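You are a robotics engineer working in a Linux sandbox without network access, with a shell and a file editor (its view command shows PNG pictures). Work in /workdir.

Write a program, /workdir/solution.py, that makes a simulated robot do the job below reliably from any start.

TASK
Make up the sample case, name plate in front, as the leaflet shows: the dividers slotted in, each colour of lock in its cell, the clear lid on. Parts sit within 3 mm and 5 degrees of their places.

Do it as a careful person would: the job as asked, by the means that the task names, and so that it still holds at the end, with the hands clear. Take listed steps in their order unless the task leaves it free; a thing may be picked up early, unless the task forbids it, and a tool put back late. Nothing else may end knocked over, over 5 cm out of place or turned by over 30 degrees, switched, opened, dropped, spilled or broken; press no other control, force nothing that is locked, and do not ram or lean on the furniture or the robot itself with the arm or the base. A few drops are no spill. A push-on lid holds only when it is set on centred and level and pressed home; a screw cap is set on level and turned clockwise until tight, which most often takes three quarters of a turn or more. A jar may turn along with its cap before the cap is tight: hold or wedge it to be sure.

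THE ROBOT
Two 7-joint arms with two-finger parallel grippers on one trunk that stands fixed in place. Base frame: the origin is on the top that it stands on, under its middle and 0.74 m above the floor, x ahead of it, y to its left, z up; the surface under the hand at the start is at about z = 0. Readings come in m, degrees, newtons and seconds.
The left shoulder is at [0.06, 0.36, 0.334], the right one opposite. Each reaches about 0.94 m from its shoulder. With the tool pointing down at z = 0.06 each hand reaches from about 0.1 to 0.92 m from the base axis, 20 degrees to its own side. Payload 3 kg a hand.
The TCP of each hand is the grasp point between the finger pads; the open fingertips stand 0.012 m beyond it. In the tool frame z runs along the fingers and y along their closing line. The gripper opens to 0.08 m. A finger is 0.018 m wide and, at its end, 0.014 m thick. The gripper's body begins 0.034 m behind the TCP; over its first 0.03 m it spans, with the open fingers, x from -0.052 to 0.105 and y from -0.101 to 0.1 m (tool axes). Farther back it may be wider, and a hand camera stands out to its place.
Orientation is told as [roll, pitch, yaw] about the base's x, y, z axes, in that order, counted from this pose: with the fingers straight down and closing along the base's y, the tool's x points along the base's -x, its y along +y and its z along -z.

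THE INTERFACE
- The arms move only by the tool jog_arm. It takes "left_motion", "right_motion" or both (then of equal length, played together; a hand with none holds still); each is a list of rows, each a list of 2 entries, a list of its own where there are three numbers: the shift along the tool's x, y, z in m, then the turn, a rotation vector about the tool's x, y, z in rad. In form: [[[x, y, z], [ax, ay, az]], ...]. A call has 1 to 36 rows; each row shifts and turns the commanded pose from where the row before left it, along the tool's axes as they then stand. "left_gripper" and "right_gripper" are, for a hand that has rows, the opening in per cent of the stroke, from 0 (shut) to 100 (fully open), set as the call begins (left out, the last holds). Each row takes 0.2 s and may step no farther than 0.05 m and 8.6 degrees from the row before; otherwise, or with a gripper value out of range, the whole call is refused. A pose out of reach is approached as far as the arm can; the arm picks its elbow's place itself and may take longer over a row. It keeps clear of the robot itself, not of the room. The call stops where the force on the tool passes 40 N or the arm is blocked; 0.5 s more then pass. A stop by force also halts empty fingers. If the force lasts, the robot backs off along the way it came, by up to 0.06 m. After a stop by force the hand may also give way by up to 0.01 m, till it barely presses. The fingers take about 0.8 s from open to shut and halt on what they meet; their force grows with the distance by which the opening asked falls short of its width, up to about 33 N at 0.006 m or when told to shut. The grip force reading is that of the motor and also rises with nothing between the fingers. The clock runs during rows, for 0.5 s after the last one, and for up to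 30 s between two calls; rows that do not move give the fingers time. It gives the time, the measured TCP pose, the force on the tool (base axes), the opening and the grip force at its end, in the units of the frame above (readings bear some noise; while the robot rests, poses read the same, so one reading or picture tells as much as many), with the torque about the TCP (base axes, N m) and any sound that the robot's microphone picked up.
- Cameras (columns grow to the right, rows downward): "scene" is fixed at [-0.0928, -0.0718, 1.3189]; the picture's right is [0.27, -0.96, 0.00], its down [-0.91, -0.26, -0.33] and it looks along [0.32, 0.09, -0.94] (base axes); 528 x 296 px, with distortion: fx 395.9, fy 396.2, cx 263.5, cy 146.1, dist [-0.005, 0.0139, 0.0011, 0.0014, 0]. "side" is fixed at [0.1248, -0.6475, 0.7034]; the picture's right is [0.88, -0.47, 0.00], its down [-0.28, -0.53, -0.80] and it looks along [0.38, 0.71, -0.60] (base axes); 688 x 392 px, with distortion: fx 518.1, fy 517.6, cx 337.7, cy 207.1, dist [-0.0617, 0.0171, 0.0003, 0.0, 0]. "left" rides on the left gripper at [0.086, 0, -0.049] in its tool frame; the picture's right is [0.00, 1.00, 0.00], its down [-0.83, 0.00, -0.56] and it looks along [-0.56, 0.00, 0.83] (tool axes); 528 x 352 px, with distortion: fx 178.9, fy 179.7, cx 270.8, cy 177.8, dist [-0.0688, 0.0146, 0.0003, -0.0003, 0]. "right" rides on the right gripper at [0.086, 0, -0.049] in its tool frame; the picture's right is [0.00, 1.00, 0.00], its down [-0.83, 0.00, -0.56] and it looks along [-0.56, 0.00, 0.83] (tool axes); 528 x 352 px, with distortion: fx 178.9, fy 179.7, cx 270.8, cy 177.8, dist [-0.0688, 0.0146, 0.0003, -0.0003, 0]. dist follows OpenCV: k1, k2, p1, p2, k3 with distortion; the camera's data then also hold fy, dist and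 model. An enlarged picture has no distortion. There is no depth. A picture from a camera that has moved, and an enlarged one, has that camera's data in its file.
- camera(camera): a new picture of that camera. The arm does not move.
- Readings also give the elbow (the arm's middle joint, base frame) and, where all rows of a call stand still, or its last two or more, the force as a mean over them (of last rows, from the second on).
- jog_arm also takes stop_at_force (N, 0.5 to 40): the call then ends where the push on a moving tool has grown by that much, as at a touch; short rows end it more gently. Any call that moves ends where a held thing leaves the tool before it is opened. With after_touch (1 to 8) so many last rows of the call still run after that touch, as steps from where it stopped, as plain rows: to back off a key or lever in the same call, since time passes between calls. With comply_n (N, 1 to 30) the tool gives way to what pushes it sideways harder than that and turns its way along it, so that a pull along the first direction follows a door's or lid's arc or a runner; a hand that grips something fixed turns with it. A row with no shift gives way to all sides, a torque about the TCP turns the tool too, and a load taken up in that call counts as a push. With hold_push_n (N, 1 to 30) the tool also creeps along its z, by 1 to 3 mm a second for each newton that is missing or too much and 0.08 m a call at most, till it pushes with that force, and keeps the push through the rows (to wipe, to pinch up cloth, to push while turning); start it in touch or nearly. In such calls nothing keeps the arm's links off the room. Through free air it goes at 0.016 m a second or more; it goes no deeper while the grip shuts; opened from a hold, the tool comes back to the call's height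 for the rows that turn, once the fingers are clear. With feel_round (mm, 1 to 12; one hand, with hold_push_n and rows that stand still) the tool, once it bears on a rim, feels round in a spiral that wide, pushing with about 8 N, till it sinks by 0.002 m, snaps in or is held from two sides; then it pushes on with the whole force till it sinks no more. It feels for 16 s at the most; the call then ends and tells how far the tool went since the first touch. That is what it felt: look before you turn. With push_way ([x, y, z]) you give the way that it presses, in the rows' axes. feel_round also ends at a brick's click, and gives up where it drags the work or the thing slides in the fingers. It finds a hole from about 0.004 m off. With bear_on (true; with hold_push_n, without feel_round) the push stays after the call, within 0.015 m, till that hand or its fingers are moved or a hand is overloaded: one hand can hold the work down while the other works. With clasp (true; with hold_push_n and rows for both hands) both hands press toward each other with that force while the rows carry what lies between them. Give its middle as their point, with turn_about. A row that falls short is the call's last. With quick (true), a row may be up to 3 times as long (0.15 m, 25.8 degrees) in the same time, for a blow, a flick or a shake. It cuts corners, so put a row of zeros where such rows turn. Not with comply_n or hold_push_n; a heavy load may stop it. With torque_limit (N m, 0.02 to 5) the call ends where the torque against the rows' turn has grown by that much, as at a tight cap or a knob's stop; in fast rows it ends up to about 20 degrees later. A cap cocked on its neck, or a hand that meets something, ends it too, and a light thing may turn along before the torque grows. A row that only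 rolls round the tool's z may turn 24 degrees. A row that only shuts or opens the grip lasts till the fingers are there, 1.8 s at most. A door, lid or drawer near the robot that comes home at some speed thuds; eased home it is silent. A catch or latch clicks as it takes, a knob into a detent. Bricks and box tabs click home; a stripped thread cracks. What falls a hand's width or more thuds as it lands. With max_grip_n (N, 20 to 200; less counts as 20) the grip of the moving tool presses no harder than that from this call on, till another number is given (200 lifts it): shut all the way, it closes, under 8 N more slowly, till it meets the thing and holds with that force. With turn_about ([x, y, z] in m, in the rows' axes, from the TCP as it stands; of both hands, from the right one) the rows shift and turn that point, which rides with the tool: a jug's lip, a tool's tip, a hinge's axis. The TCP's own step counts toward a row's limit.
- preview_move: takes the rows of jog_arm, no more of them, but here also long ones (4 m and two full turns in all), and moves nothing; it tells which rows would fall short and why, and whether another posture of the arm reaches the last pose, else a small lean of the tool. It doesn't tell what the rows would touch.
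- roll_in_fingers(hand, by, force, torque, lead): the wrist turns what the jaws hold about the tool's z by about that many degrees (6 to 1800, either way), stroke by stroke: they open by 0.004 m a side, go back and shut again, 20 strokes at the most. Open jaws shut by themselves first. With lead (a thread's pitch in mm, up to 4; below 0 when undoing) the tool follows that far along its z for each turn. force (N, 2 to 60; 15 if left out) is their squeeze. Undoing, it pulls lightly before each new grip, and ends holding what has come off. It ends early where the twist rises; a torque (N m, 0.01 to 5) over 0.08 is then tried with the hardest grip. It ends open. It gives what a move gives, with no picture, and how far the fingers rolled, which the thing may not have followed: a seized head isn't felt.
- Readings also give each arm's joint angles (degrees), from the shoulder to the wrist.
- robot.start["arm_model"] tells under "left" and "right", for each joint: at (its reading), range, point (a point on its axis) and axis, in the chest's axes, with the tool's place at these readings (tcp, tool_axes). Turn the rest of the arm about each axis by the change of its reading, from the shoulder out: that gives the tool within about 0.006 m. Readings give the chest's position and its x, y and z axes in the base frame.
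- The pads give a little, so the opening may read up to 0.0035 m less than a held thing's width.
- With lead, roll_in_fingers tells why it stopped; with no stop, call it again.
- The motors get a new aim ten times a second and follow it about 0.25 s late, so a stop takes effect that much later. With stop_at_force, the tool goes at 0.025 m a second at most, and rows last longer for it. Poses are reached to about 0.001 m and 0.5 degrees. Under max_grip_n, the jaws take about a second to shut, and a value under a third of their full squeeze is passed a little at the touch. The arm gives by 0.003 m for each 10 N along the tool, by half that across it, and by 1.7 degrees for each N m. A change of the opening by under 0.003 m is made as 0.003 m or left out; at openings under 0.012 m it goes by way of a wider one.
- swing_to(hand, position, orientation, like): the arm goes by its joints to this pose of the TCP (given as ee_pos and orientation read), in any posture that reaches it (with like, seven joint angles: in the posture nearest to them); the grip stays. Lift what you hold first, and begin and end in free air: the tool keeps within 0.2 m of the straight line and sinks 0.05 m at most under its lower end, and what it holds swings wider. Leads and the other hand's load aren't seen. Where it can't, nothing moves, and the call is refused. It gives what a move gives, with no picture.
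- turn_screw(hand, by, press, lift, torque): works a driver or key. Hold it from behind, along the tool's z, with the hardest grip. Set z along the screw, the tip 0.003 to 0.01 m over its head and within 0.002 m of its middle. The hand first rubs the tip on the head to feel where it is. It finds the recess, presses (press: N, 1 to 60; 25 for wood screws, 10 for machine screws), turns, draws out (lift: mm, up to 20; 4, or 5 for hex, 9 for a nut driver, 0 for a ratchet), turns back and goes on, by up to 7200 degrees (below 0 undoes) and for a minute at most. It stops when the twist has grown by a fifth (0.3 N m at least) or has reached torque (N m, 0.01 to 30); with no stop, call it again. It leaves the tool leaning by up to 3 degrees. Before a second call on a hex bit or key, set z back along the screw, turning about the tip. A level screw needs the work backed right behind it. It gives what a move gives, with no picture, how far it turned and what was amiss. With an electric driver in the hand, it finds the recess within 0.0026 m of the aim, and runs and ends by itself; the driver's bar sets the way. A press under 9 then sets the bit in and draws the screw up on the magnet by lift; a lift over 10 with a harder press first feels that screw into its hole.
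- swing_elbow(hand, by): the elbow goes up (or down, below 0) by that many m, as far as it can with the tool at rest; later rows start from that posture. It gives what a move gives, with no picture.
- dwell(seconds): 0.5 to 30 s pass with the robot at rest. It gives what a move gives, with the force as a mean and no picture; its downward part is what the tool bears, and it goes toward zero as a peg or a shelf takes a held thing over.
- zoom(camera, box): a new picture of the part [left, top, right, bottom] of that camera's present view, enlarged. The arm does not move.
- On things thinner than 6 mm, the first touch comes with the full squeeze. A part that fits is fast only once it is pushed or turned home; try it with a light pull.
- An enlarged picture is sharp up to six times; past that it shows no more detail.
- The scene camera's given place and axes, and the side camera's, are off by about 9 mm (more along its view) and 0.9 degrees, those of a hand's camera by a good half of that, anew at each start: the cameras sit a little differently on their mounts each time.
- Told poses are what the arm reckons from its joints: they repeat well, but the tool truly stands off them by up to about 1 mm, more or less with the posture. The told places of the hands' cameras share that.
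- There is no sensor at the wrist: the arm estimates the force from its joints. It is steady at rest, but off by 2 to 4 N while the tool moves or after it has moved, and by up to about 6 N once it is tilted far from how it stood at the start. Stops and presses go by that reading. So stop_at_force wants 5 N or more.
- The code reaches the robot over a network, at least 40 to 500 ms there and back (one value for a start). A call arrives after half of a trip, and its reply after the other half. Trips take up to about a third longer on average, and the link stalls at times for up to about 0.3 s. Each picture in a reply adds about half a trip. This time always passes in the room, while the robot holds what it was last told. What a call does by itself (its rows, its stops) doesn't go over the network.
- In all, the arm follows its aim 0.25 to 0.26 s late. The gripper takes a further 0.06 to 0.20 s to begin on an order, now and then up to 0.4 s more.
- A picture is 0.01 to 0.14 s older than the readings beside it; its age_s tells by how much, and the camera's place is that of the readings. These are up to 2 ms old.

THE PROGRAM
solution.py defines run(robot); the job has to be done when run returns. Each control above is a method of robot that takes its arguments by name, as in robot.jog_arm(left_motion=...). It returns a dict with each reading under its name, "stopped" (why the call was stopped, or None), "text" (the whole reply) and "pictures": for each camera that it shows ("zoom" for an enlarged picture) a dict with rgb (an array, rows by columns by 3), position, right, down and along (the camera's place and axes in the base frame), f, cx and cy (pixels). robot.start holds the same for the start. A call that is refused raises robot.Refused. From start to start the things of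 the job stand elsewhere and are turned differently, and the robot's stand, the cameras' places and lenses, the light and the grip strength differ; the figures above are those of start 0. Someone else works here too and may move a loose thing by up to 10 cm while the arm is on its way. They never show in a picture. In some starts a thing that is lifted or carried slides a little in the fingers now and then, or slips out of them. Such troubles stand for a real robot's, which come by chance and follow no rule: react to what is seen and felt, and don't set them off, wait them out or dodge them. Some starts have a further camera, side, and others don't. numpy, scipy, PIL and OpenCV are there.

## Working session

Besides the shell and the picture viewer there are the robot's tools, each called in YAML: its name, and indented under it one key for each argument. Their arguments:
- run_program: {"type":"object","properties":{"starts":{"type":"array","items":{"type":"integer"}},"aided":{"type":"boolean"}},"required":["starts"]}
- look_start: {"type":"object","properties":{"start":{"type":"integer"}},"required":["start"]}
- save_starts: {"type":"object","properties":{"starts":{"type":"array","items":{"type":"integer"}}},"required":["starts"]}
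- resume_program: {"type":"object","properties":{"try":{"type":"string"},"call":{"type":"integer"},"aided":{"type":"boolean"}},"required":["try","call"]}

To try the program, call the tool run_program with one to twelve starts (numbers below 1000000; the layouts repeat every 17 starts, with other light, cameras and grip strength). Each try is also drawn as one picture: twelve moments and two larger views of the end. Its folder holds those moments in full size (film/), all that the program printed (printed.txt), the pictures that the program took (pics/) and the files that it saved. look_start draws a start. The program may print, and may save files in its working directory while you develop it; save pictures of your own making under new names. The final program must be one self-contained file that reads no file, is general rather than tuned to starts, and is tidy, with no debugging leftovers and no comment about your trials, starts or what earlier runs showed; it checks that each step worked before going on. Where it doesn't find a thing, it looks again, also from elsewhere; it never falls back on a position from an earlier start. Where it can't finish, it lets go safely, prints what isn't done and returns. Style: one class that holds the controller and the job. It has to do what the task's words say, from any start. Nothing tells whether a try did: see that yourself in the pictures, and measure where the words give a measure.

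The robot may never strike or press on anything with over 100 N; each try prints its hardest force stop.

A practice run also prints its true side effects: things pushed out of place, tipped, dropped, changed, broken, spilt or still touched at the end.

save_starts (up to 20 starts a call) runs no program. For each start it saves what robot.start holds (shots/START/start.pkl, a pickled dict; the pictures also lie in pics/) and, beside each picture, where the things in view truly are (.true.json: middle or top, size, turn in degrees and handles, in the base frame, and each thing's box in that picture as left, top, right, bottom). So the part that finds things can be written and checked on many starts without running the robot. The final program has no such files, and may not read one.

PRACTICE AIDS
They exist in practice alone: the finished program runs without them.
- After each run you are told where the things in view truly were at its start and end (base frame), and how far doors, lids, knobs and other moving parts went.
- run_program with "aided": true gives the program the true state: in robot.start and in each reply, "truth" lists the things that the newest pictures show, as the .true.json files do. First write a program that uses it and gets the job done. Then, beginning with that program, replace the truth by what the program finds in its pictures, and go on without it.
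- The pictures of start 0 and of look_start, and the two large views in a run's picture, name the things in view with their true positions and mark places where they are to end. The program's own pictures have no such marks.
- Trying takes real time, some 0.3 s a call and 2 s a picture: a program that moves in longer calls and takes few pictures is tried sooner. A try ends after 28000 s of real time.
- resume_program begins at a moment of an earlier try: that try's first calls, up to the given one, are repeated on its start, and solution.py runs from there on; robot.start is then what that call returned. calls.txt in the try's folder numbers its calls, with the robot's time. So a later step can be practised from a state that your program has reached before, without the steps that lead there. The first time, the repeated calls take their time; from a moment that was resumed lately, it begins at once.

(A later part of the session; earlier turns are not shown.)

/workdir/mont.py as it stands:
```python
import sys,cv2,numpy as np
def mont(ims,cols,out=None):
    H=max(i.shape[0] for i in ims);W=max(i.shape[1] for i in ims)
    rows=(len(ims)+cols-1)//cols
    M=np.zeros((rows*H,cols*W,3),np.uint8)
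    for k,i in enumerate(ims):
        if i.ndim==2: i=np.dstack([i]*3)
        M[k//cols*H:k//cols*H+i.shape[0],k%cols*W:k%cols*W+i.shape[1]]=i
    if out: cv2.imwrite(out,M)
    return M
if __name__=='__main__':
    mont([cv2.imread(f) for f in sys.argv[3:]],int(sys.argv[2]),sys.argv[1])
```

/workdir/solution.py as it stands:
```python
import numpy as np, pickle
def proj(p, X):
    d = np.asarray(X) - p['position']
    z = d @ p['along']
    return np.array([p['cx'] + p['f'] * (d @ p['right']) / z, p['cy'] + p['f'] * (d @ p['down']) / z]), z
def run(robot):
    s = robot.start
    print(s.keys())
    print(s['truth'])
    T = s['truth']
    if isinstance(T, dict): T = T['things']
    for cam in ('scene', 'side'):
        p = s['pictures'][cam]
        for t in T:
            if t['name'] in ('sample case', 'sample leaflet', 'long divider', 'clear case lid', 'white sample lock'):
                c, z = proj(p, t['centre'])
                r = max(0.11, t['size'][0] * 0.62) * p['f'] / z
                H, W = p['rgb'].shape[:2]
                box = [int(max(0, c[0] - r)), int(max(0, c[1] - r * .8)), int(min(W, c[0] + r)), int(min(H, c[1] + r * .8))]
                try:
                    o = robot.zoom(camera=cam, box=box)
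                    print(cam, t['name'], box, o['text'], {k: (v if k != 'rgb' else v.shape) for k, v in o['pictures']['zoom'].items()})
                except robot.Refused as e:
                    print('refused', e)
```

View /workdir/v/a.png

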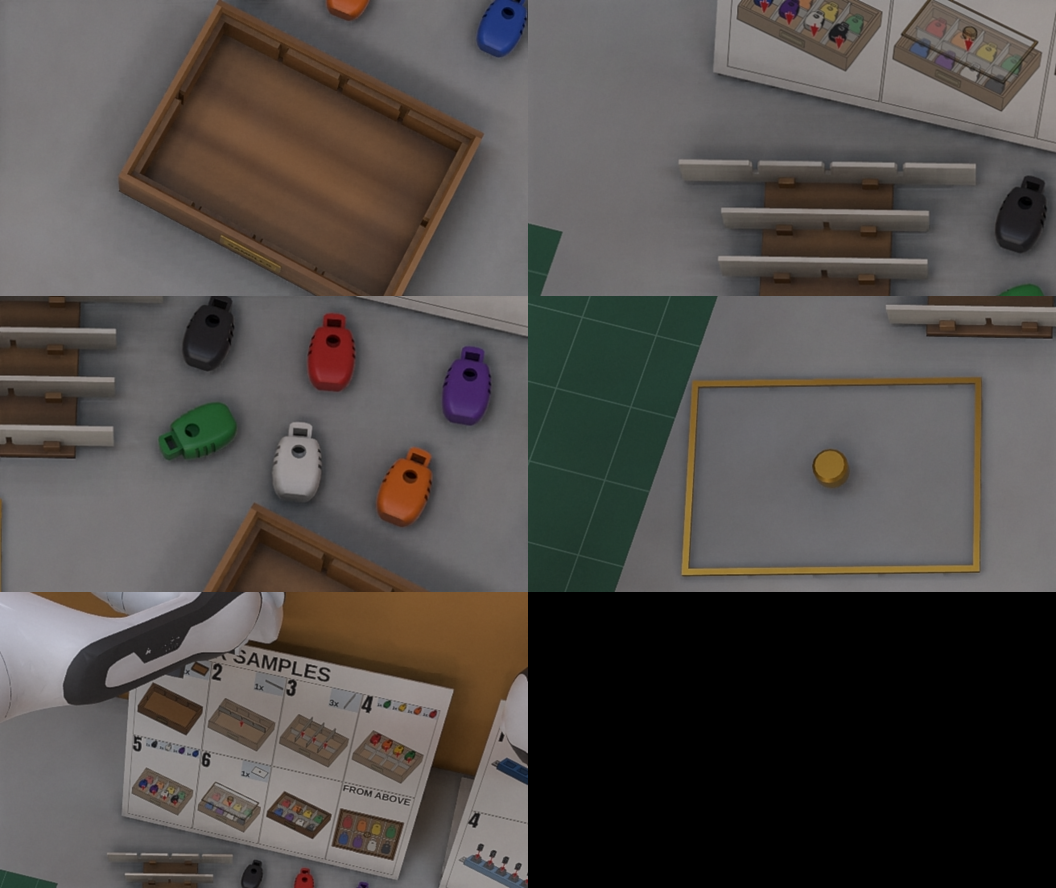

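View /workdir/v/b.png

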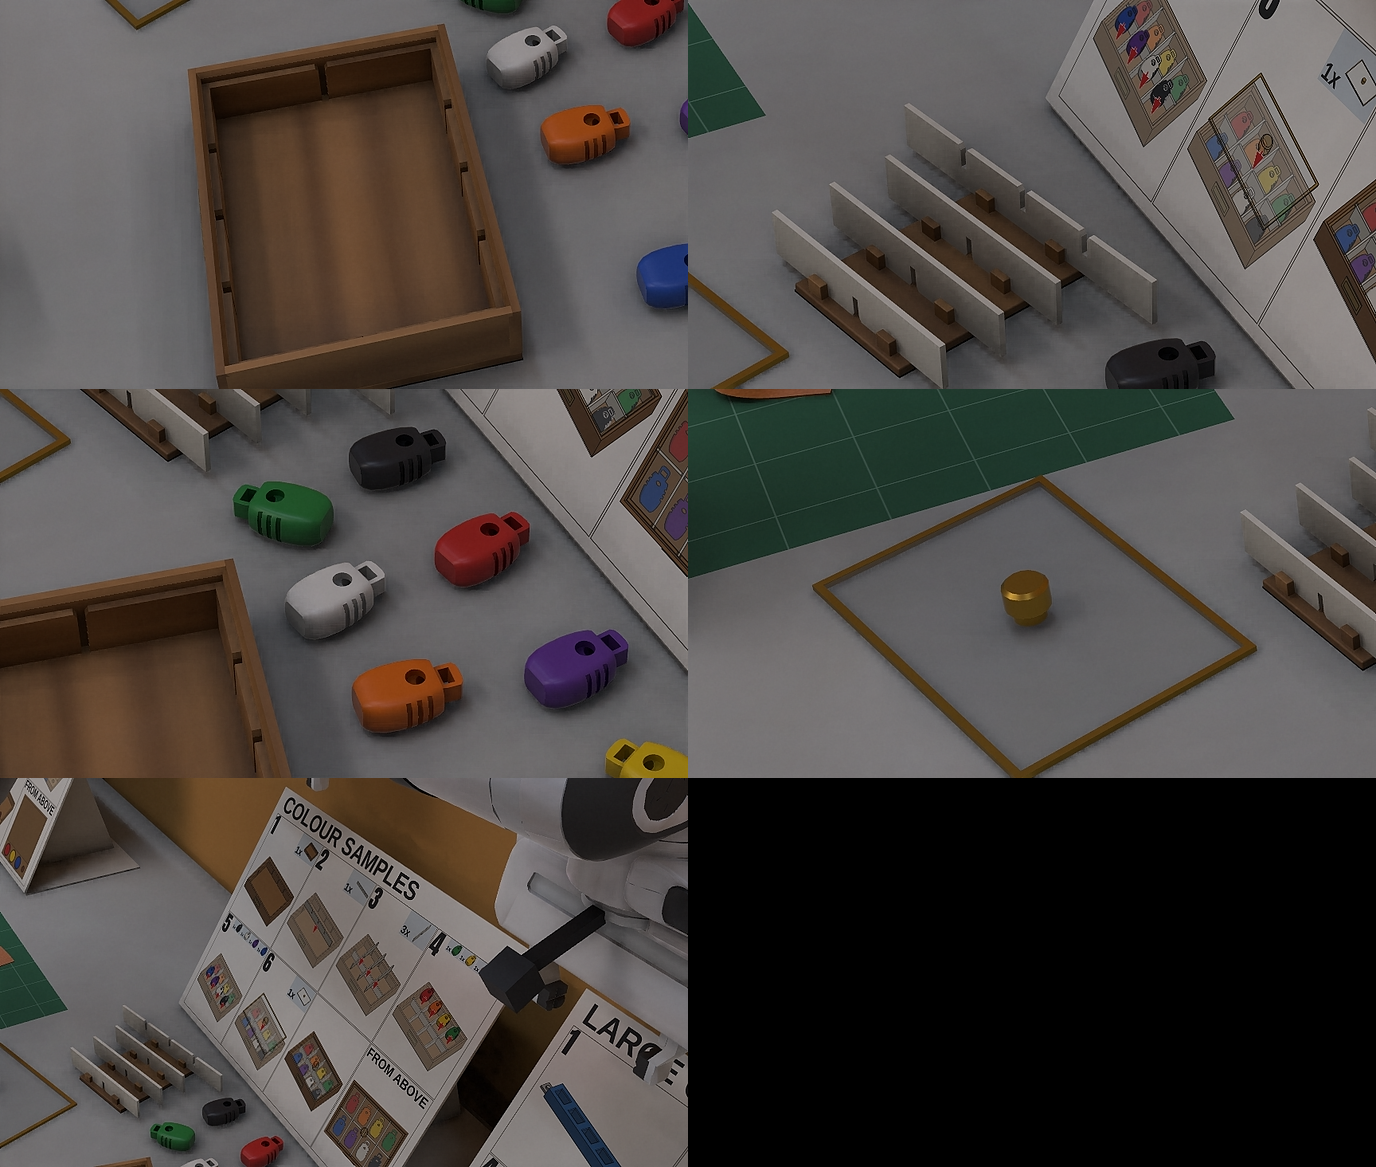

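View /workdir/runs/003_start0/film.png

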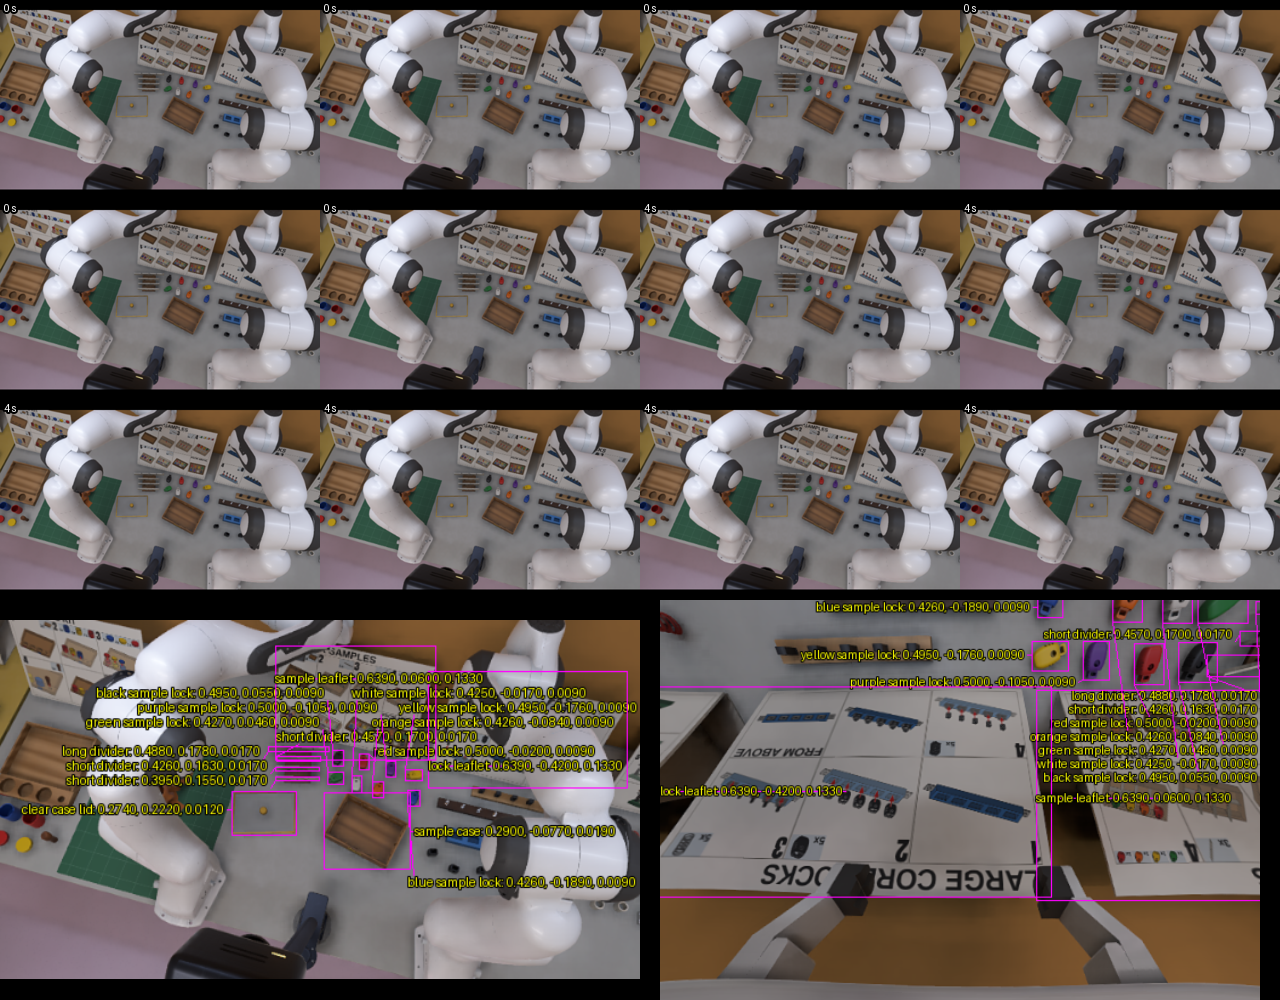

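```bash
cd /workdir; cat > util.py <<'EOF'
import pickle,json,glob,cv2,numpy as np
from mont import mont
def truth(i):
    T={}
    for f in glob.glob(f'shots/{i}/pics/*.true.json'):
        for t in json.load(open(f))['things']:
            T[(t['name'],tuple(t.get('centre',t.get('top'))))]=t
    return list(T.values())
def start(i): return pickle.load(open(f'shots/{i}/start.pkl','rb'))
def proj(p,X):
    d=np.asarray(X,float)-p['position']
    z=d@p['along'];x=d@p['right']/z;y=d@p['down']/z
    if 'dist' in p:
        k1,k2,p1,p2,k3=p['dist'];r=x*x+y*y;s=1+k1*r+k2*r*r+k3*r**3
        x,y=x*s+2*p1*x*y+p2*(r+2*x*x),y*s+p1*(r+2*y*y)+2*p2*x*y
    return np.stack([p['cx']+p['f']*x,p['cy']+p.get('fy',p['f'])*y],-1)
def rect(p,o,u,v,W,H,res):
    a,b=np.meshgrid(np.arange(int(W/res))*res,np.arange(int(H/res))*res)
    X=np.asarray(o)+a[...,None]*np.asarray(u)+b[...,None]*np.asarray(v)
    q=proj(p,X).astype(np.float32)
    return cv2.remap(p['rgb'],q[...,0],q[...,1],cv2.INTER_CUBIC)
def load(f):
    p=json.load(open(f.replace('.png','.json')))
    for k in ('position','right','down','along'): p[k]=np.array(p[k])
    p['rgb']=cv2.imread(f)[:,:,::-1].copy()
    return p
EOF
python3 -c "
from util import *
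ims=[]
for i in range(17):
    T=truth(i);s=start(i)
    L=[t for t in T if t['name']=='sample leaflet']
    if L: c=np.array(L[0]['centre'])
    else:
        c=np.array([t for t in T if t['name']=='lock leaflet'][0]['centre'])+[0,0.48,0]
    v=np.array([-0.134,0,-0.265])/0.297
    o=np.array([c[0]-0.0965,c[1]-0.09,0])-v*0.13
    r=[]
    for cam in ('scene','side'):
        im=rect(s['pictures'][cam],o,[0,-1,0],v,0.14,0.13,0.0009)[:,:,::-1]
        r.append(cv2.convertScaleAbs(im,alpha=200/np.percentile(im,80)))
    ims.append(np.hstack(r))
mont(ims,5,'v/a.png')
"
```

```text
(no output)
```

View /workdir/v/a.png

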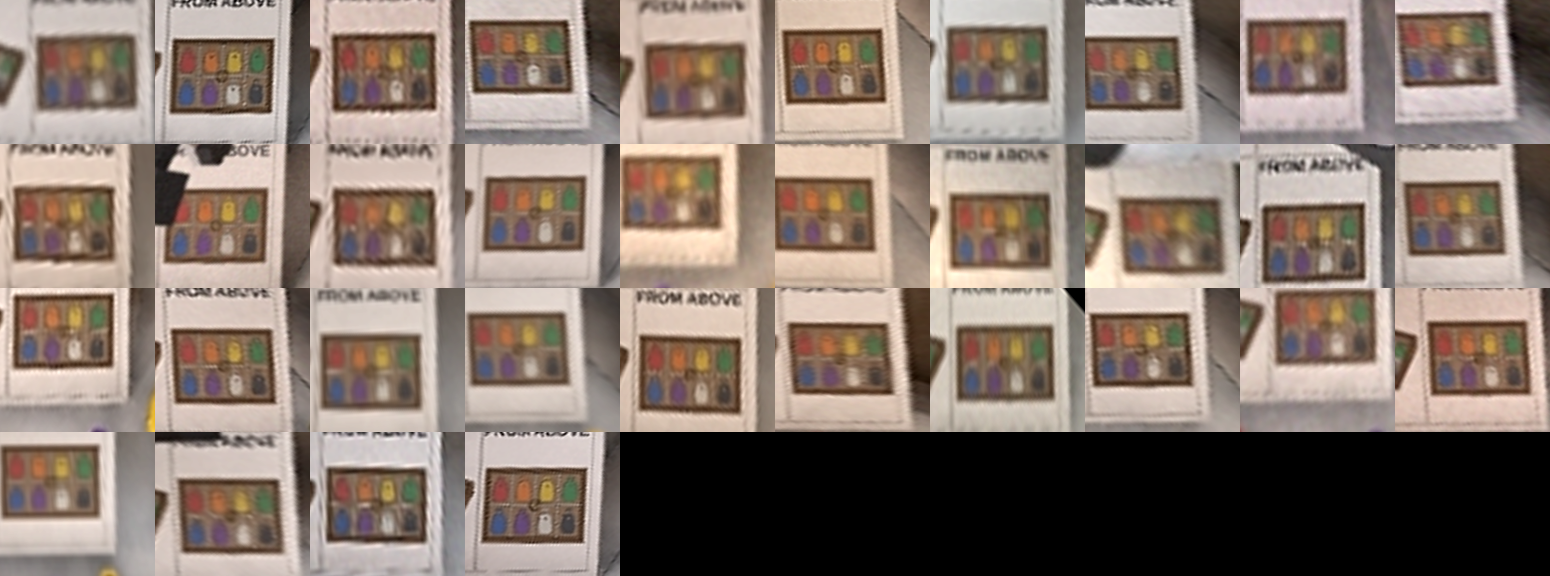

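```bash
cd /workdir; cat > base.py <<'EOF'
import numpy as np, pickle, time
from scipy.spatial.transform import Rotation as Rot
R0 = np.diag([-1., 1., -1.])
def proj(p, X):
    d = np.asarray(X, float) - p['position']
    z = d @ p['along']; x = d @ p['right'] / z; y = d @ p['down'] / z
    if 'dist' in p:
        k1, k2, p1, p2, k3 = p['dist']; r = x * x + y * y; s = 1 + k1 * r + k2 * r * r + k3 * r ** 3
        x, y = x * s + 2 * p1 * x * y + p2 * (r + 2 * x * x), y * s + p1 * (r + 2 * y * y) + 2 * p2 * x * y
    return np.stack([p['cx'] + p['f'] * x, p['cy'] + p.get('fy', p['f']) * y], -1)
def down(yaw, pitch=0, roll=0):
    return Rot.from_euler('xyz', [roll, pitch, yaw], degrees=True).as_matrix() @ R0
class B:
    def __init__(s, robot):
        s.r = robot; s.last = dict(robot.start); s.log = []
        s.T = {}
        for t in robot.start.get('truth', []): s.T.setdefault(t['name'], []).append(t)
    def pose(s, h):
        return np.array(s.last[h + '_ee_pos']), Rot.from_euler('xyz', s.last[h + '_orientation'], degrees=True).as_matrix() @ R0
    def note(s, o):
        s.last.update({k: v for k, v in o.items() if k != 'pictures'}); return o
    def go(s, h, P, R=None, grip=None, step=0.04, **kw):
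        p, Rc = s.pose(h)
        if R is None: R = Rc
        rv = Rot.from_matrix(Rc.T @ R).as_rotvec()
        n = int(max(1, np.ceil(np.linalg.norm(P - p) / step), np.ceil(np.degrees(np.linalg.norm(rv)) / 8)))
        rows = []
        for i in range(n):
            Ri = Rc @ Rot.from_rotvec(rv * i / n).as_matrix()
            rows.append([(Ri.T @ (P - p) / n).tolist(), (rv / n).tolist()])
        a = {h + '_motion': rows}
        if grip is not None: a[h + '_gripper'] = grip
        t = time.time()
        o = s.note(s.r.jog_arm(**a, **kw))
        p, Rc = s.pose(h)
        print(h, 'go', np.round(P, 4), 'err', np.round((p - P) * 1000, 1), np.round(Rot.from_matrix(Rc @ R.T).as_rotvec(degrees=True), 2), 'F', o.get(h + '_contact_force'), 'op', o.get(h + '_opening'), o['stopped'], list(o['pictures']), o['clock'], o.get(h + '_joint angles'))
        return o
    def cam(s, h):
        if h in ('scene', 'side'): return s.r.start['pictures'][h]
        p, R = s.pose(h)
        return dict(position=p + R @ [0.086, 0, -0.049], right=R @ [0, 1, 0], down=R @ [-0.8266, 0, -0.5628], along=R @ [-0.5628, 0, 0.8266], f=178.9, fy=179.7, cx=270.8, cy=177.8)
    def zoom(s, h, X, k):
        c = proj(s.cam(h), X)
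        H, W = {'scene': (296, 528), 'side': (392, 688)}.get(h, (352, 528))
        w, hh = W / k, H / k
        l, t = np.clip(c[0] - w / 2, 0, W - w), np.clip(c[1] - hh / 2, 0, H - hh)
        o = s.r.zoom(camera=h, box=[float(l), float(t), float(l + w), float(t + hh)])
        z = o['pictures']['zoom']
        s.log.append((h, [l, t, l + w, t + hh], {k: v for k, v in z.items() if k != 'rgb'}, {k: v for k, v in s.last.items() if k not in ('pictures', 'arm_model')}))
        pickle.dump(s.log, open('log.pkl', 'wb'))
        return z
EOF
cat base.py > solution.py; cat >> solution.py <<'EOF'
def run(robot):
    b = B(robot)
    c = np.array(b.T['sample case'][0]['centre']); cy = b.T['sample case'][0]['yaw'] + 90
    b.go('right', np.array([0.45, -0.42, 0.34]), down(0))
    def look(X, yaw, d, pitch):
        R = down(yaw, pitch)
        al = R @ [-0.5628, 0, 0.8266]
        return b.go('left', X - al * d - R @ [0.086, 0, -0.049], R)
    o = b.go('left', np.array([0.42, 0.1, 0.33]), down(0))
    print(o['text'])
    look(c, cy, 0.24, 34.25)
    o = robot.camera(camera='left'); print(o['text'], o.keys())
    b.zoom('left', c, 1)
    b.zoom('left', c, 2.5)
    Rc = Rot.from_euler('z', cy, degrees=True).as_matrix()
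    for dx in (-0.045, 0.045):
        for dy in (-0.055, 0.055):
            b.zoom('left', c + Rc @ [dx, dy, 0.015], 6)
    b.zoom('left', c + Rc @ [0, 0.07, 0.015], 6)
    look(c, cy - 90, 0.2, 10)
    robot.camera(camera='left')
    b.zoom('left', c, 1.8)
    b.zoom('left', c + Rc @ [0, -0.09, 0.0], 6)
    p, R = b.pose('left')
    b.zoom('side', p + [0, 0, 0.04], 3)
    b.zoom('side', p, 6)
    b.go('left', p, R, grip=30)
    robot.dwell(seconds=1)
    b.zoom('left', p, 3)
    look(c, cy - 180, 0.2, 0)
    robot.camera(camera='left')
    b.zoom('left', c, 2)
    b.zoom('left', c + Rc @ [-0.06, 0.03, 0.0], 6)
    b.go('left', np.array([0.42, 0.1, 0.25]), down(-90))
    L = np.array(b.T['sample leaflet'][0]['centre'])
    X = np.array([L[0] - 0.0965 + 0.03, L[1] - 0.155, 0.058])
    look(X, 0, 0.22, -15)
    robot.camera(camera='left')
    b.zoom('left', X, 6)
    b.zoom('left', X + [0, 0.1, 0], 5)
    X = np.array([L[0] - 0.0965 + 0.06, L[1], 0.12])
    look(X, 0, 0.28, -15)
    b.zoom('left', X + [0.025, 0.1, 0.05], 3.6)
    b.zoom('left', X + [0.025, -0.1, 0.05], 3.6)
    b.zoom('left', X + [-0.03, 0.1, -0.06], 3.6)
EOF
```

```text
(no output)
```

run_program:
  starts: [0]
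  aided: true

```text
start 0: the program ran to its end; ended at 35 s after 33 calls; force stops 0; side effects: none; picture: runs/004_start0/film.png
truly, at the start (base frame, m): sample case middle [0.29, -0.077, 0.019], turned -104.0 degrees; long divider middle [0.488, 0.178, 0.017], turned -76.0 degrees; short divider middle [0.395, 0.155, 0.017], turned -76.0 degrees; short divider middle [0.426, 0.163, 0.017], turned -76.0 degrees; short divider middle [0.457, 0.17, 0.017], turned -76.0 degrees; red sample lock middle [0.5, -0.02, 0.009], turned -81.0 degrees; orange sample lock middle [0.426, -0.084, 0.009], turned -99.0 degrees; yellow sample lock middle [0.495, -0.176, 0.009], turned 24.0 degrees; green sample lock middle [0.427, 0.046, 0.009], turned 40.0 degrees; blue sample lock middle [0.426, -0.189, 0.009], turned -102.0 degrees; purple sample lock middle [0.5, -0.105, 0.009], turned -86.0 degrees; white sample lock middle [0.425, -0.017, 0.009], turned -81.0 degrees; black sample lock middle [0.495, 0.055, 0.009], turned -94.0 degrees; clear case lid middle [0.274, 0.222, 0.012], turned -75.0 degrees; lock leaflet middle [0.639, -0.42, 0.133], turned -90.0 degrees; sample leaflet middle [0.639, 0.06, 0.133], turned -90.0 degrees
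truly, at the end (base frame, m): sample case middle [0.29, -0.077, 0.019], turned -104.0 degrees; long divider middle [0.488, 0.178, 0.017], turned -76.0 degrees; short divider middle [0.395, 0.155, 0.017], turned -76.0 degrees; short divider middle [0.426, 0.163, 0.017], turned -76.0 degrees; short divider middle [0.457, 0.17, 0.017], turned -76.0 degrees; red sample lock middle [0.5, -0.02, 0.009], turned -81.0 degrees; orange sample lock middle [0.426, -0.084, 0.009], turned -99.0 degrees; yellow sample lock middle [0.495, -0.176, 0.009], turned 24.0 degrees; green sample lock middle [0.427, 0.046, 0.009], turned 40.0 degrees; blue sample lock middle [0.426, -0.189, 0.009], turned -102.0 degrees; purple sample lock middle [0.5, -0.105, 0.009], turned -86.0 degrees; white sample lock middle [0.425, -0.017, 0.009], turned -81.0 degrees; black sample lock middle [0.495, 0.055, 0.009], turned -94.0 degrees; clear case lid middle [0.274, 0.222, 0.012], turned -75.0 degrees; sample leaflet middle [0.639, 0.06, 0.133], turned -90.0 degrees; divider holder middle [0.441, 0.167, 0.007], turned -76.0 degrees
right go [ 0.45 -0.42  0.34] err [-0.6  0.3  0.1] [ 0.1 -0.2  0.1] F [-0.4, -0.1, 1.1] op 0.08 None [] 1.7 [-1.8, -27.7, -6.5, 145.2, -3.2, 62.2, -6.1]
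left go [0.42 0.1  0.33] err [0.  0.7 0.1] [ 0.  -0.2  0. ] F [1.0, -0.3, 0.3] op 0.08 None [] 3.7 [21.4, -18.3, 13.7, 138.1, 4.8, 59.6, 31.9]
clock: 3.7
left_ee_pos: [0.42, 0.1007, 0.3301]
left_orientation: [0.0, -0.2, 0.0]
left_contact_force: [1.0, -0.3, 0.3]
left_moment: [-0.12, 0.07, 0.08]
left_opening: 0.08
left_finger_force: 0.0
left_joint angles: [21.4, -18.3, 13.7, 138.1, 4.8, 59.6, 31.9]
left_elbow: [0.0318, 0.3499, 0.6589]
right_ee_pos: [0.4501, -0.4192, 0.3402]
right_orientation: [0.0, 0.0, 0.0]
right_contact_force: [-0.1, -0.4, 0.6]
right_moment: [0.09, -0.05, -0.05]
right_opening: 0.08
right_finger_force: 0.1
right_joint angles: [-1.8, -27.4, -6.3, 145.0, -3.3, 62.4, -5.9]
right_elbow: [-0.0131, -0.3671, 0.652]
left joints allow a turn about the tool's z of: [250.0, -90.0]
chest position: [-0.0001, -0.0001, 0.334]
chest axes: [[1.0, 0.0, 0.0], [0.0, 1.0, 0.0], [0.0, 0.0, 1.0]]
left go [ 0.3322 -0.0875  0.1701] err [-0.2 -1.4  0.3] [-0.02  0.26  0.06] F [2.3, -1.4, -0.4] op 0.08 None [] 5.9 [31.2, 25.3, 22.4, 110.4, 12.5, 73.6, 33.5]
taken dict_keys(['stopped', 'text', 'taken', 'truth', 'pictures'])
left go [ 0.2914 -0.0712  0.1382] err [0.1 0.  0.9] [-0.22 -0.05 -0.32] F [1.5, 0.0, 1.5] op 0.08 None [] 12.5 [31.7, 13.8, 31.1, 133.6, -20.1, 43.7, -26.0]
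left go [ 0.2915 -0.0712  0.1391] err [-0.1  0.  -0.2] [ 0.  -0.   0.2] F [2.1, 0.0, 1.3] op 0.0238 None [] 16.4 [31.7, 13.9, 31.1, 133.5, -20.0, 43.8, -25.9]
left go [ 0.3158 -0.0834  0.1353] err [-0.1  0.5 -0.6] [ 0.   0.  -0.1] F [0.5, 1.1, -0.3] op 0.0238 None [] 21.8 [13.5, 18.5, 44.9, 134.4, -23.3, 34.5, -117.6]
left go [0.42 0.1  0.25] err [-0.3  1.   0.4] [-0.1  0.1  0.5] F [0.7, -0.2, -0.7] op 0.0238 None [] 26.6 [-1.1, -14.1, 36.8, 144.3, 11.6, 47.6, -62.5]
left go [ 0.5016 -0.095   0.1765] err [-0.4 -1.3 -1.4] [ 0.29  0.1  -0.22] F [0.5, 0.9, 1.2] op 0.0238 None [] 30.0 [21.4, 25.2, 27.3, 114.1, -37.0, 38.4, 73.7]
left go [0.4861 0.06   0.2777] err [-0.9  0.8  0.3] [-0.19 -0.3  -0.05] F [1.3, -0.5, 1.0] op 0.0238 None [] 33.1 [8.0, -6.7, 28.6, 137.9, -9.8, 36.0, 44.2]
```

```bash
cd /workdir; ls runs/004_start0 runs/004_start0/pics/*.png | tr '\n' ' '; P=runs/004_start0/pics; F=($(ls $P/*.png | grep -v 000_)); python3 mont.py v/a.png 3 ${F[@]:0:9};python3 mont.py v/b.png 3 ${F[@]:9:9};python3 mont.py v/c.png 3 ${F[@]:18:9}
```

```text
runs/004_start0/pics/000_left.png runs/004_start0/pics/000_right.png runs/004_start0/pics/000_scene.png runs/004_start0/pics/000_side.png runs/004_start0/pics/005_left.png runs/004_start0/pics/006_zoom.png runs/004_start0/pics/007_zoom.png runs/004_start0/pics/008_zoom.png runs/004_start0/pics/009_zoom.png runs/004_start0/pics/010_zoom.png runs/004_start0/pics/011_zoom.png runs/004_start0/pics/012_zoom.png runs/004_start0/pics/015_left.png runs/004_start0/pics/016_zoom.png runs/004_start0/pics/017_zoom.png runs/004_start0/pics/018_zoom.png runs/004_start0/pics/019_zoom.png runs/004_start0/pics/023_zoom.png runs/004_start0/pics/025_left.png runs/004_start0/pics/026_zoom.png runs/004_start0/pics/027_zoom.png runs/004_start0/pics/031_left.png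 runs/004_start0/pics/032_zoom.png runs/004_start0/pics/033_zoom.png runs/004_start0/pics/036_zoom.png runs/004_start0/pics/037_zoom.png runs/004_start0/pics/038_zoom.png  runs/004_start0: calls.txt film film.png log.pkl pics printed.txt solution.py 
```

View /workdir/v/a.png

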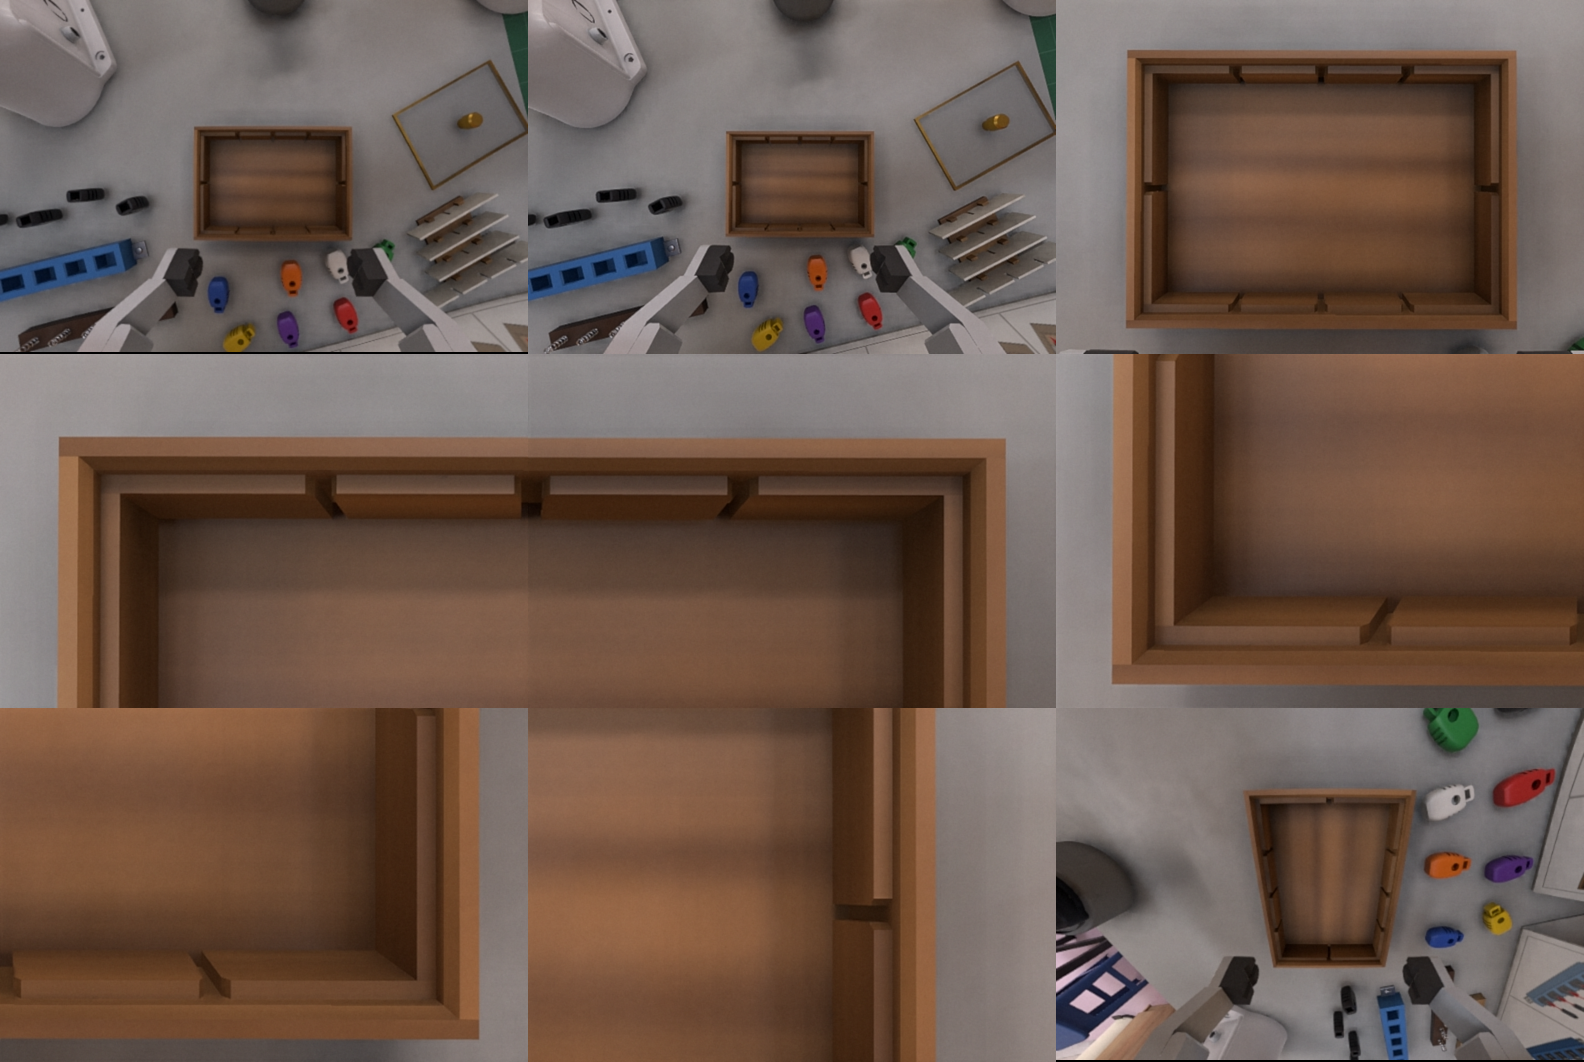

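View /workdir/v/b.png

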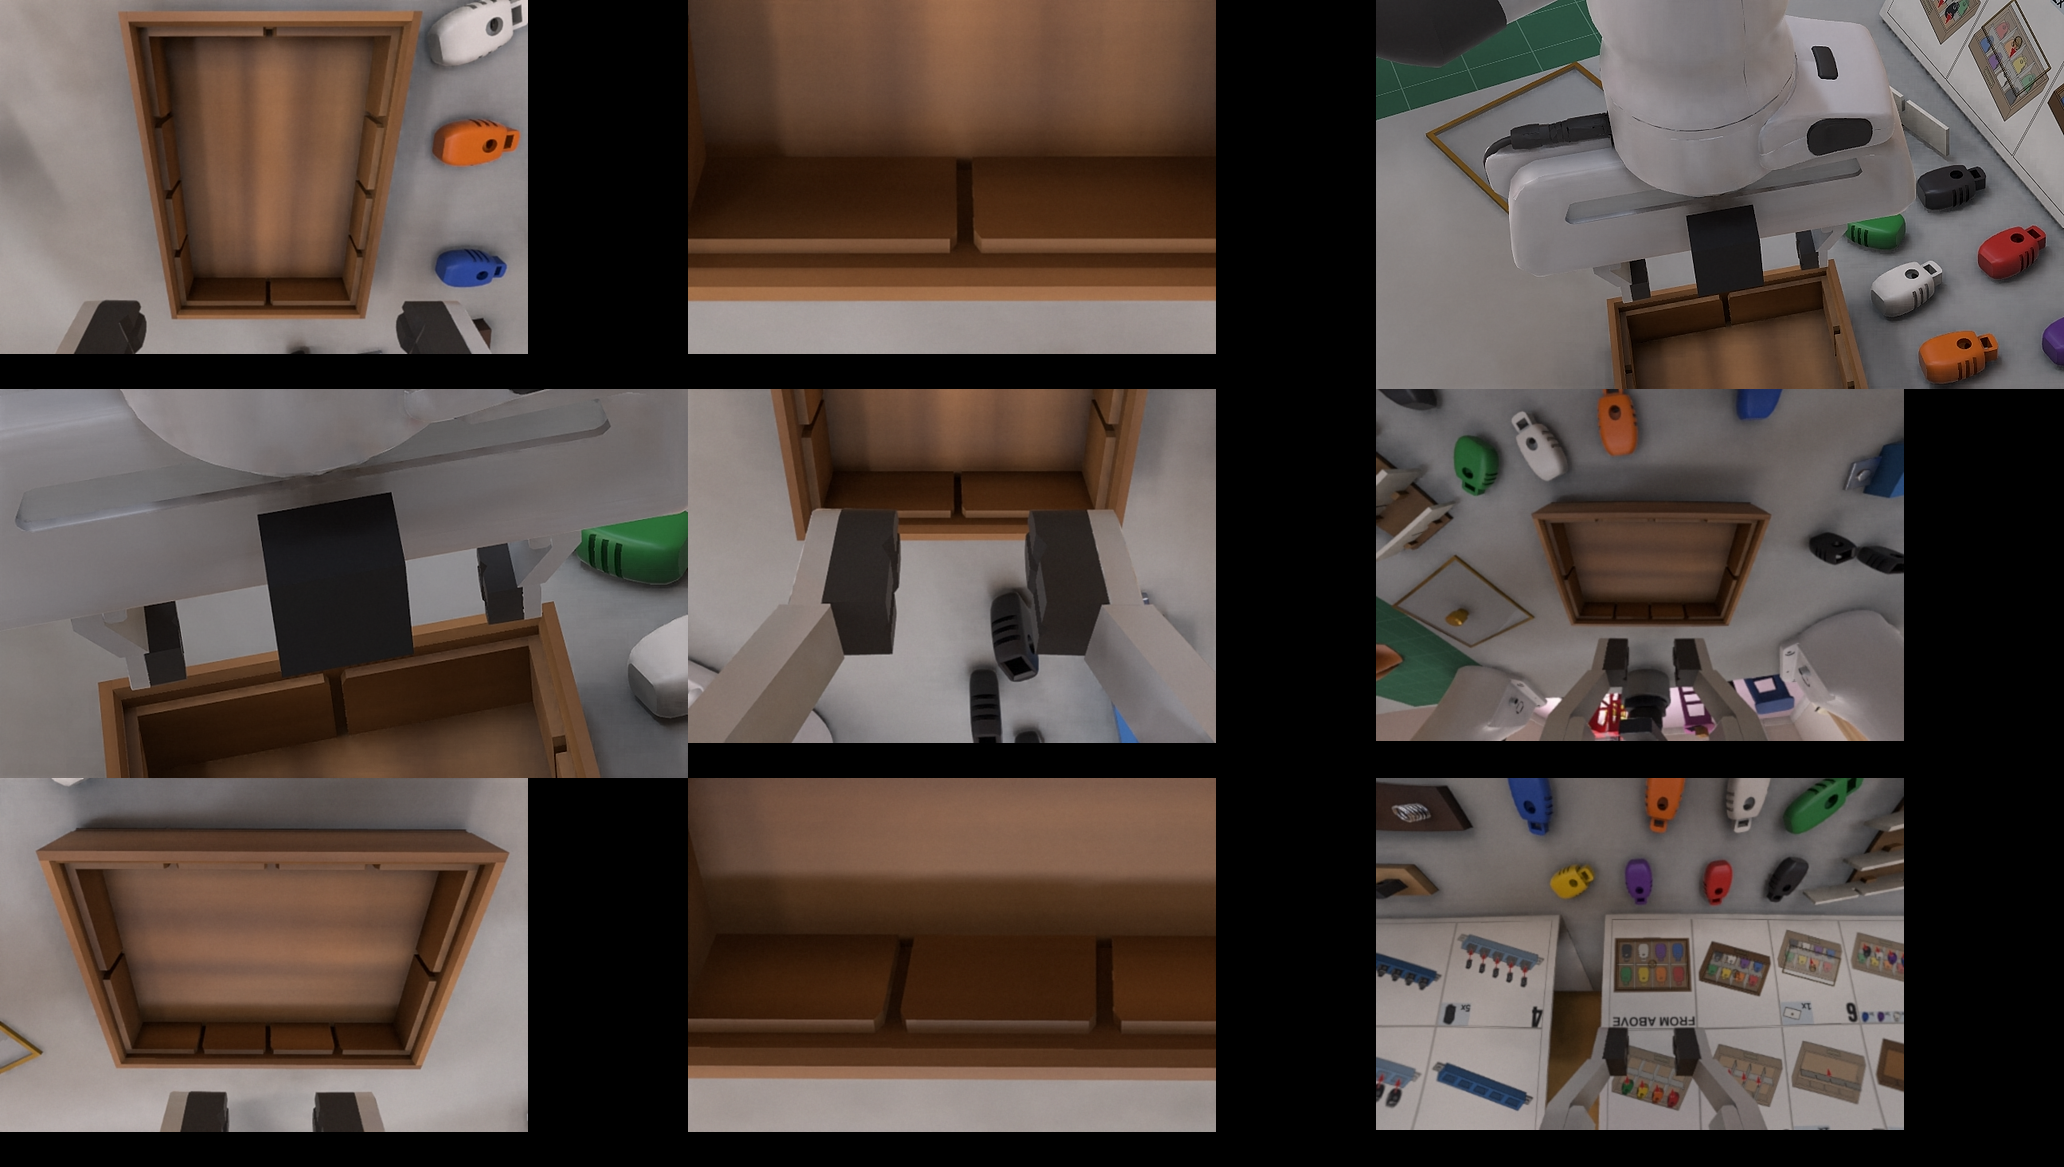

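View /workdir/v/c.png

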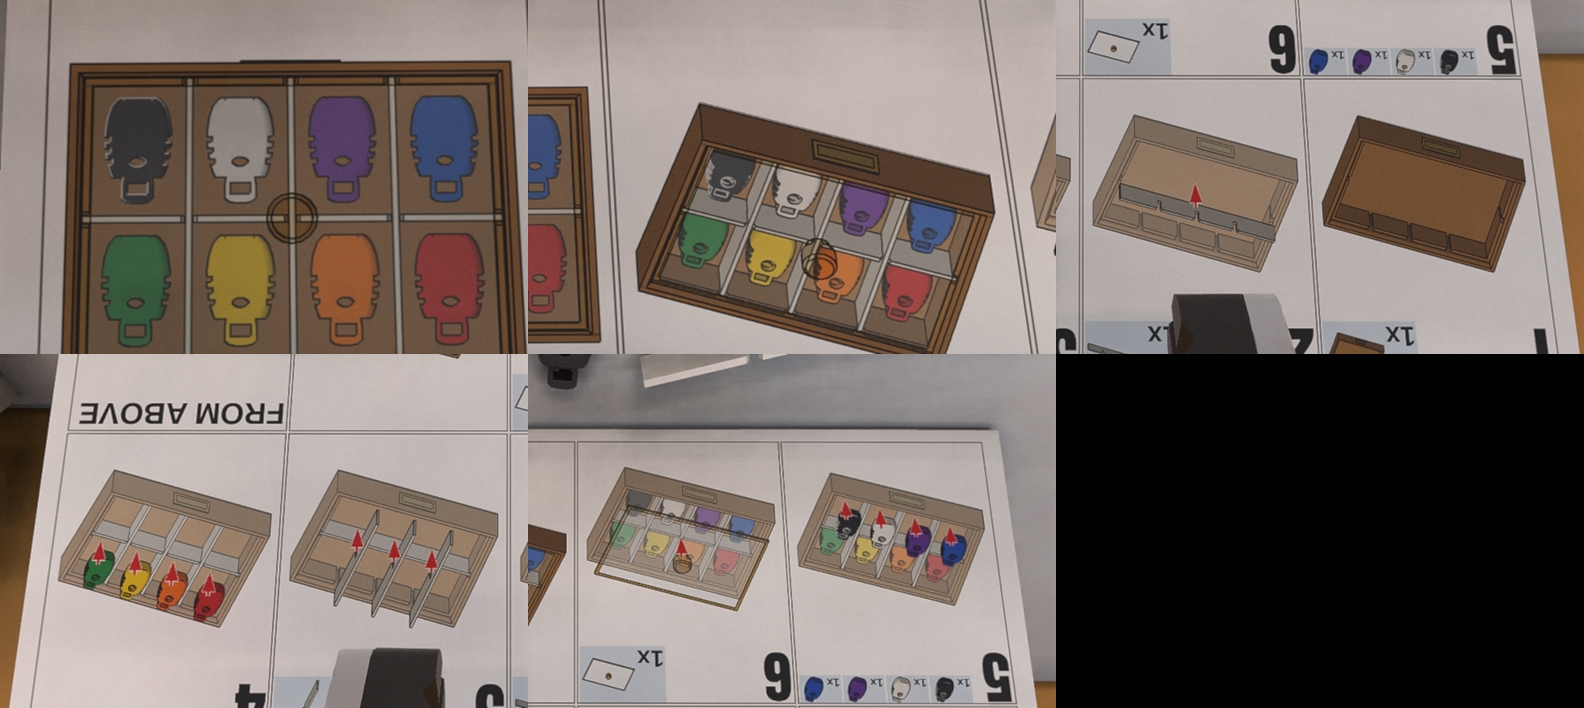

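```bash
cd /workdir; sed -i "s/        print(h, 'go'/        if s.verbose or o['stopped'] or np.linalg.norm(p-P)>0.004: print(h, 'go'/; s/^class B:/class B:\n    verbose = False/" base.py; cat base.py > solution.py; cat >> solution.py <<'EOF'
def run(robot):
    b = B(robot)
    c = np.array(b.T['sample case'][0]['centre']); cy = b.T['sample case'][0]['yaw'] + 90
    b.go('right', np.array([0.45, -0.42, 0.34]), down(0))
    def look(X, yaw, d, pitch, h='left'):
        R = down(yaw, pitch)
        al = R @ [-0.5628, 0, 0.8266]
        b.go(h, X - al * d - R @ [0.086, 0, -0.049], R)
        b.note(robot.dwell(seconds=1))
    b.go('left', np.array([0.42, 0.1, 0.33]), down(0))
    # 0-5 case
    for yaw, d, pitch in ((0, 0.24, 34), (0, 0.2, 0), (-90, 0.2, 0), (-90, .24, 34), (-180, 0.2, 0), (-45, 0.3, 10)):
        look(c, cy + yaw, d, pitch); b.zoom('left', c, d * 8.5)
    # 6-8 lid
    X = np.array(b.T['clear case lid'][0]['centre']); y = b.T['clear case lid'][0]['yaw'] + 90
    look(X, y, 0.24, 34); b.zoom('left', X, 2.4)
    look(X, y - 90, 0.2, -25); b.zoom('left', X, 6); b.zoom('left', X, 2)
    # 9-13 dividers
    X = np.array(b.T['short divider'][1]['centre']); y = b.T['long divider'][0]['yaw'] + 90
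    look(X, y - 90, 0.26, 30); b.zoom('left', X, 2.4); b.zoom('left', X, 6)
    look(X, y, 0.2, -20); b.zoom('left', X, 2.4); b.zoom('left', np.array(b.T['short divider'][0]['centre']), 6); b.zoom('left', np.array(b.T['long divider'][0]['centre']), 6)
    # 14-19 lock
    X = np.array(b.T['blue sample lock'][0]['centre']); y = b.T['blue sample lock'][0]['yaw'] + 90
    b.go('left', np.array([0.38, 0.0, 0.2]), down(0))
    for yaw, d, pitch in ((0, 0.2, 34), (0, 0.18, -25), (-45, .18, 0), (-90, 0.18, -35), (-90, 0.18, 0), (-160, 0.18, -10)):
        look(X, y + yaw, d, pitch); b.zoom('left', X, 6)
    b.go('left', np.array([0.40, 0.0, 0.22]), down(-60))
    L = np.array(b.T['sample leaflet'][0]['centre'])
    X = np.array([L[0] - 0.0965 + 0.026, L[1] - 0.155, 0.05])
    look(X, 0, 0.22, -25)
    b.zoom('left', X, 4.5); b.zoom('left', X, 1)
    # gripper seen by the right hand
    b.go('left', np.array([0.38, 0.3, 0.25]), down(0))
    for yaw, d, pitch in ((0, 0.24, 34), (0, 0.2, 0), (90, 0.2, 0), (170, 0.2, 0)):
        look(c, cy + yaw, d, pitch, 'right'); b.zoom('right', c, d * 8.5)
    G = np.array([0.3, 0.06, 0.1])
    b.go('right', np.array([0.3, -0.2, 0.2]), down(90))
    look(G, 90, 0.26, -50, 'right')
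    b.go('left', G, down(-90), grip=30); b.note(robot.dwell(seconds=1))
    b.zoom('right', G + [0, 0, 0.05], 2.5); b.zoom('right', G + [0, 0, .015], 6)
    b.go('left', G, down(0)); b.note(robot.dwell(seconds=1))
    b.zoom('right', G + [0, 0, 0.05], 1.5); b.zoom('right', G + [0, 0, .015], 6)
    robot.camera(camera='right')
    print(b.last['text'])
EOF
```

```text
(no output)
```

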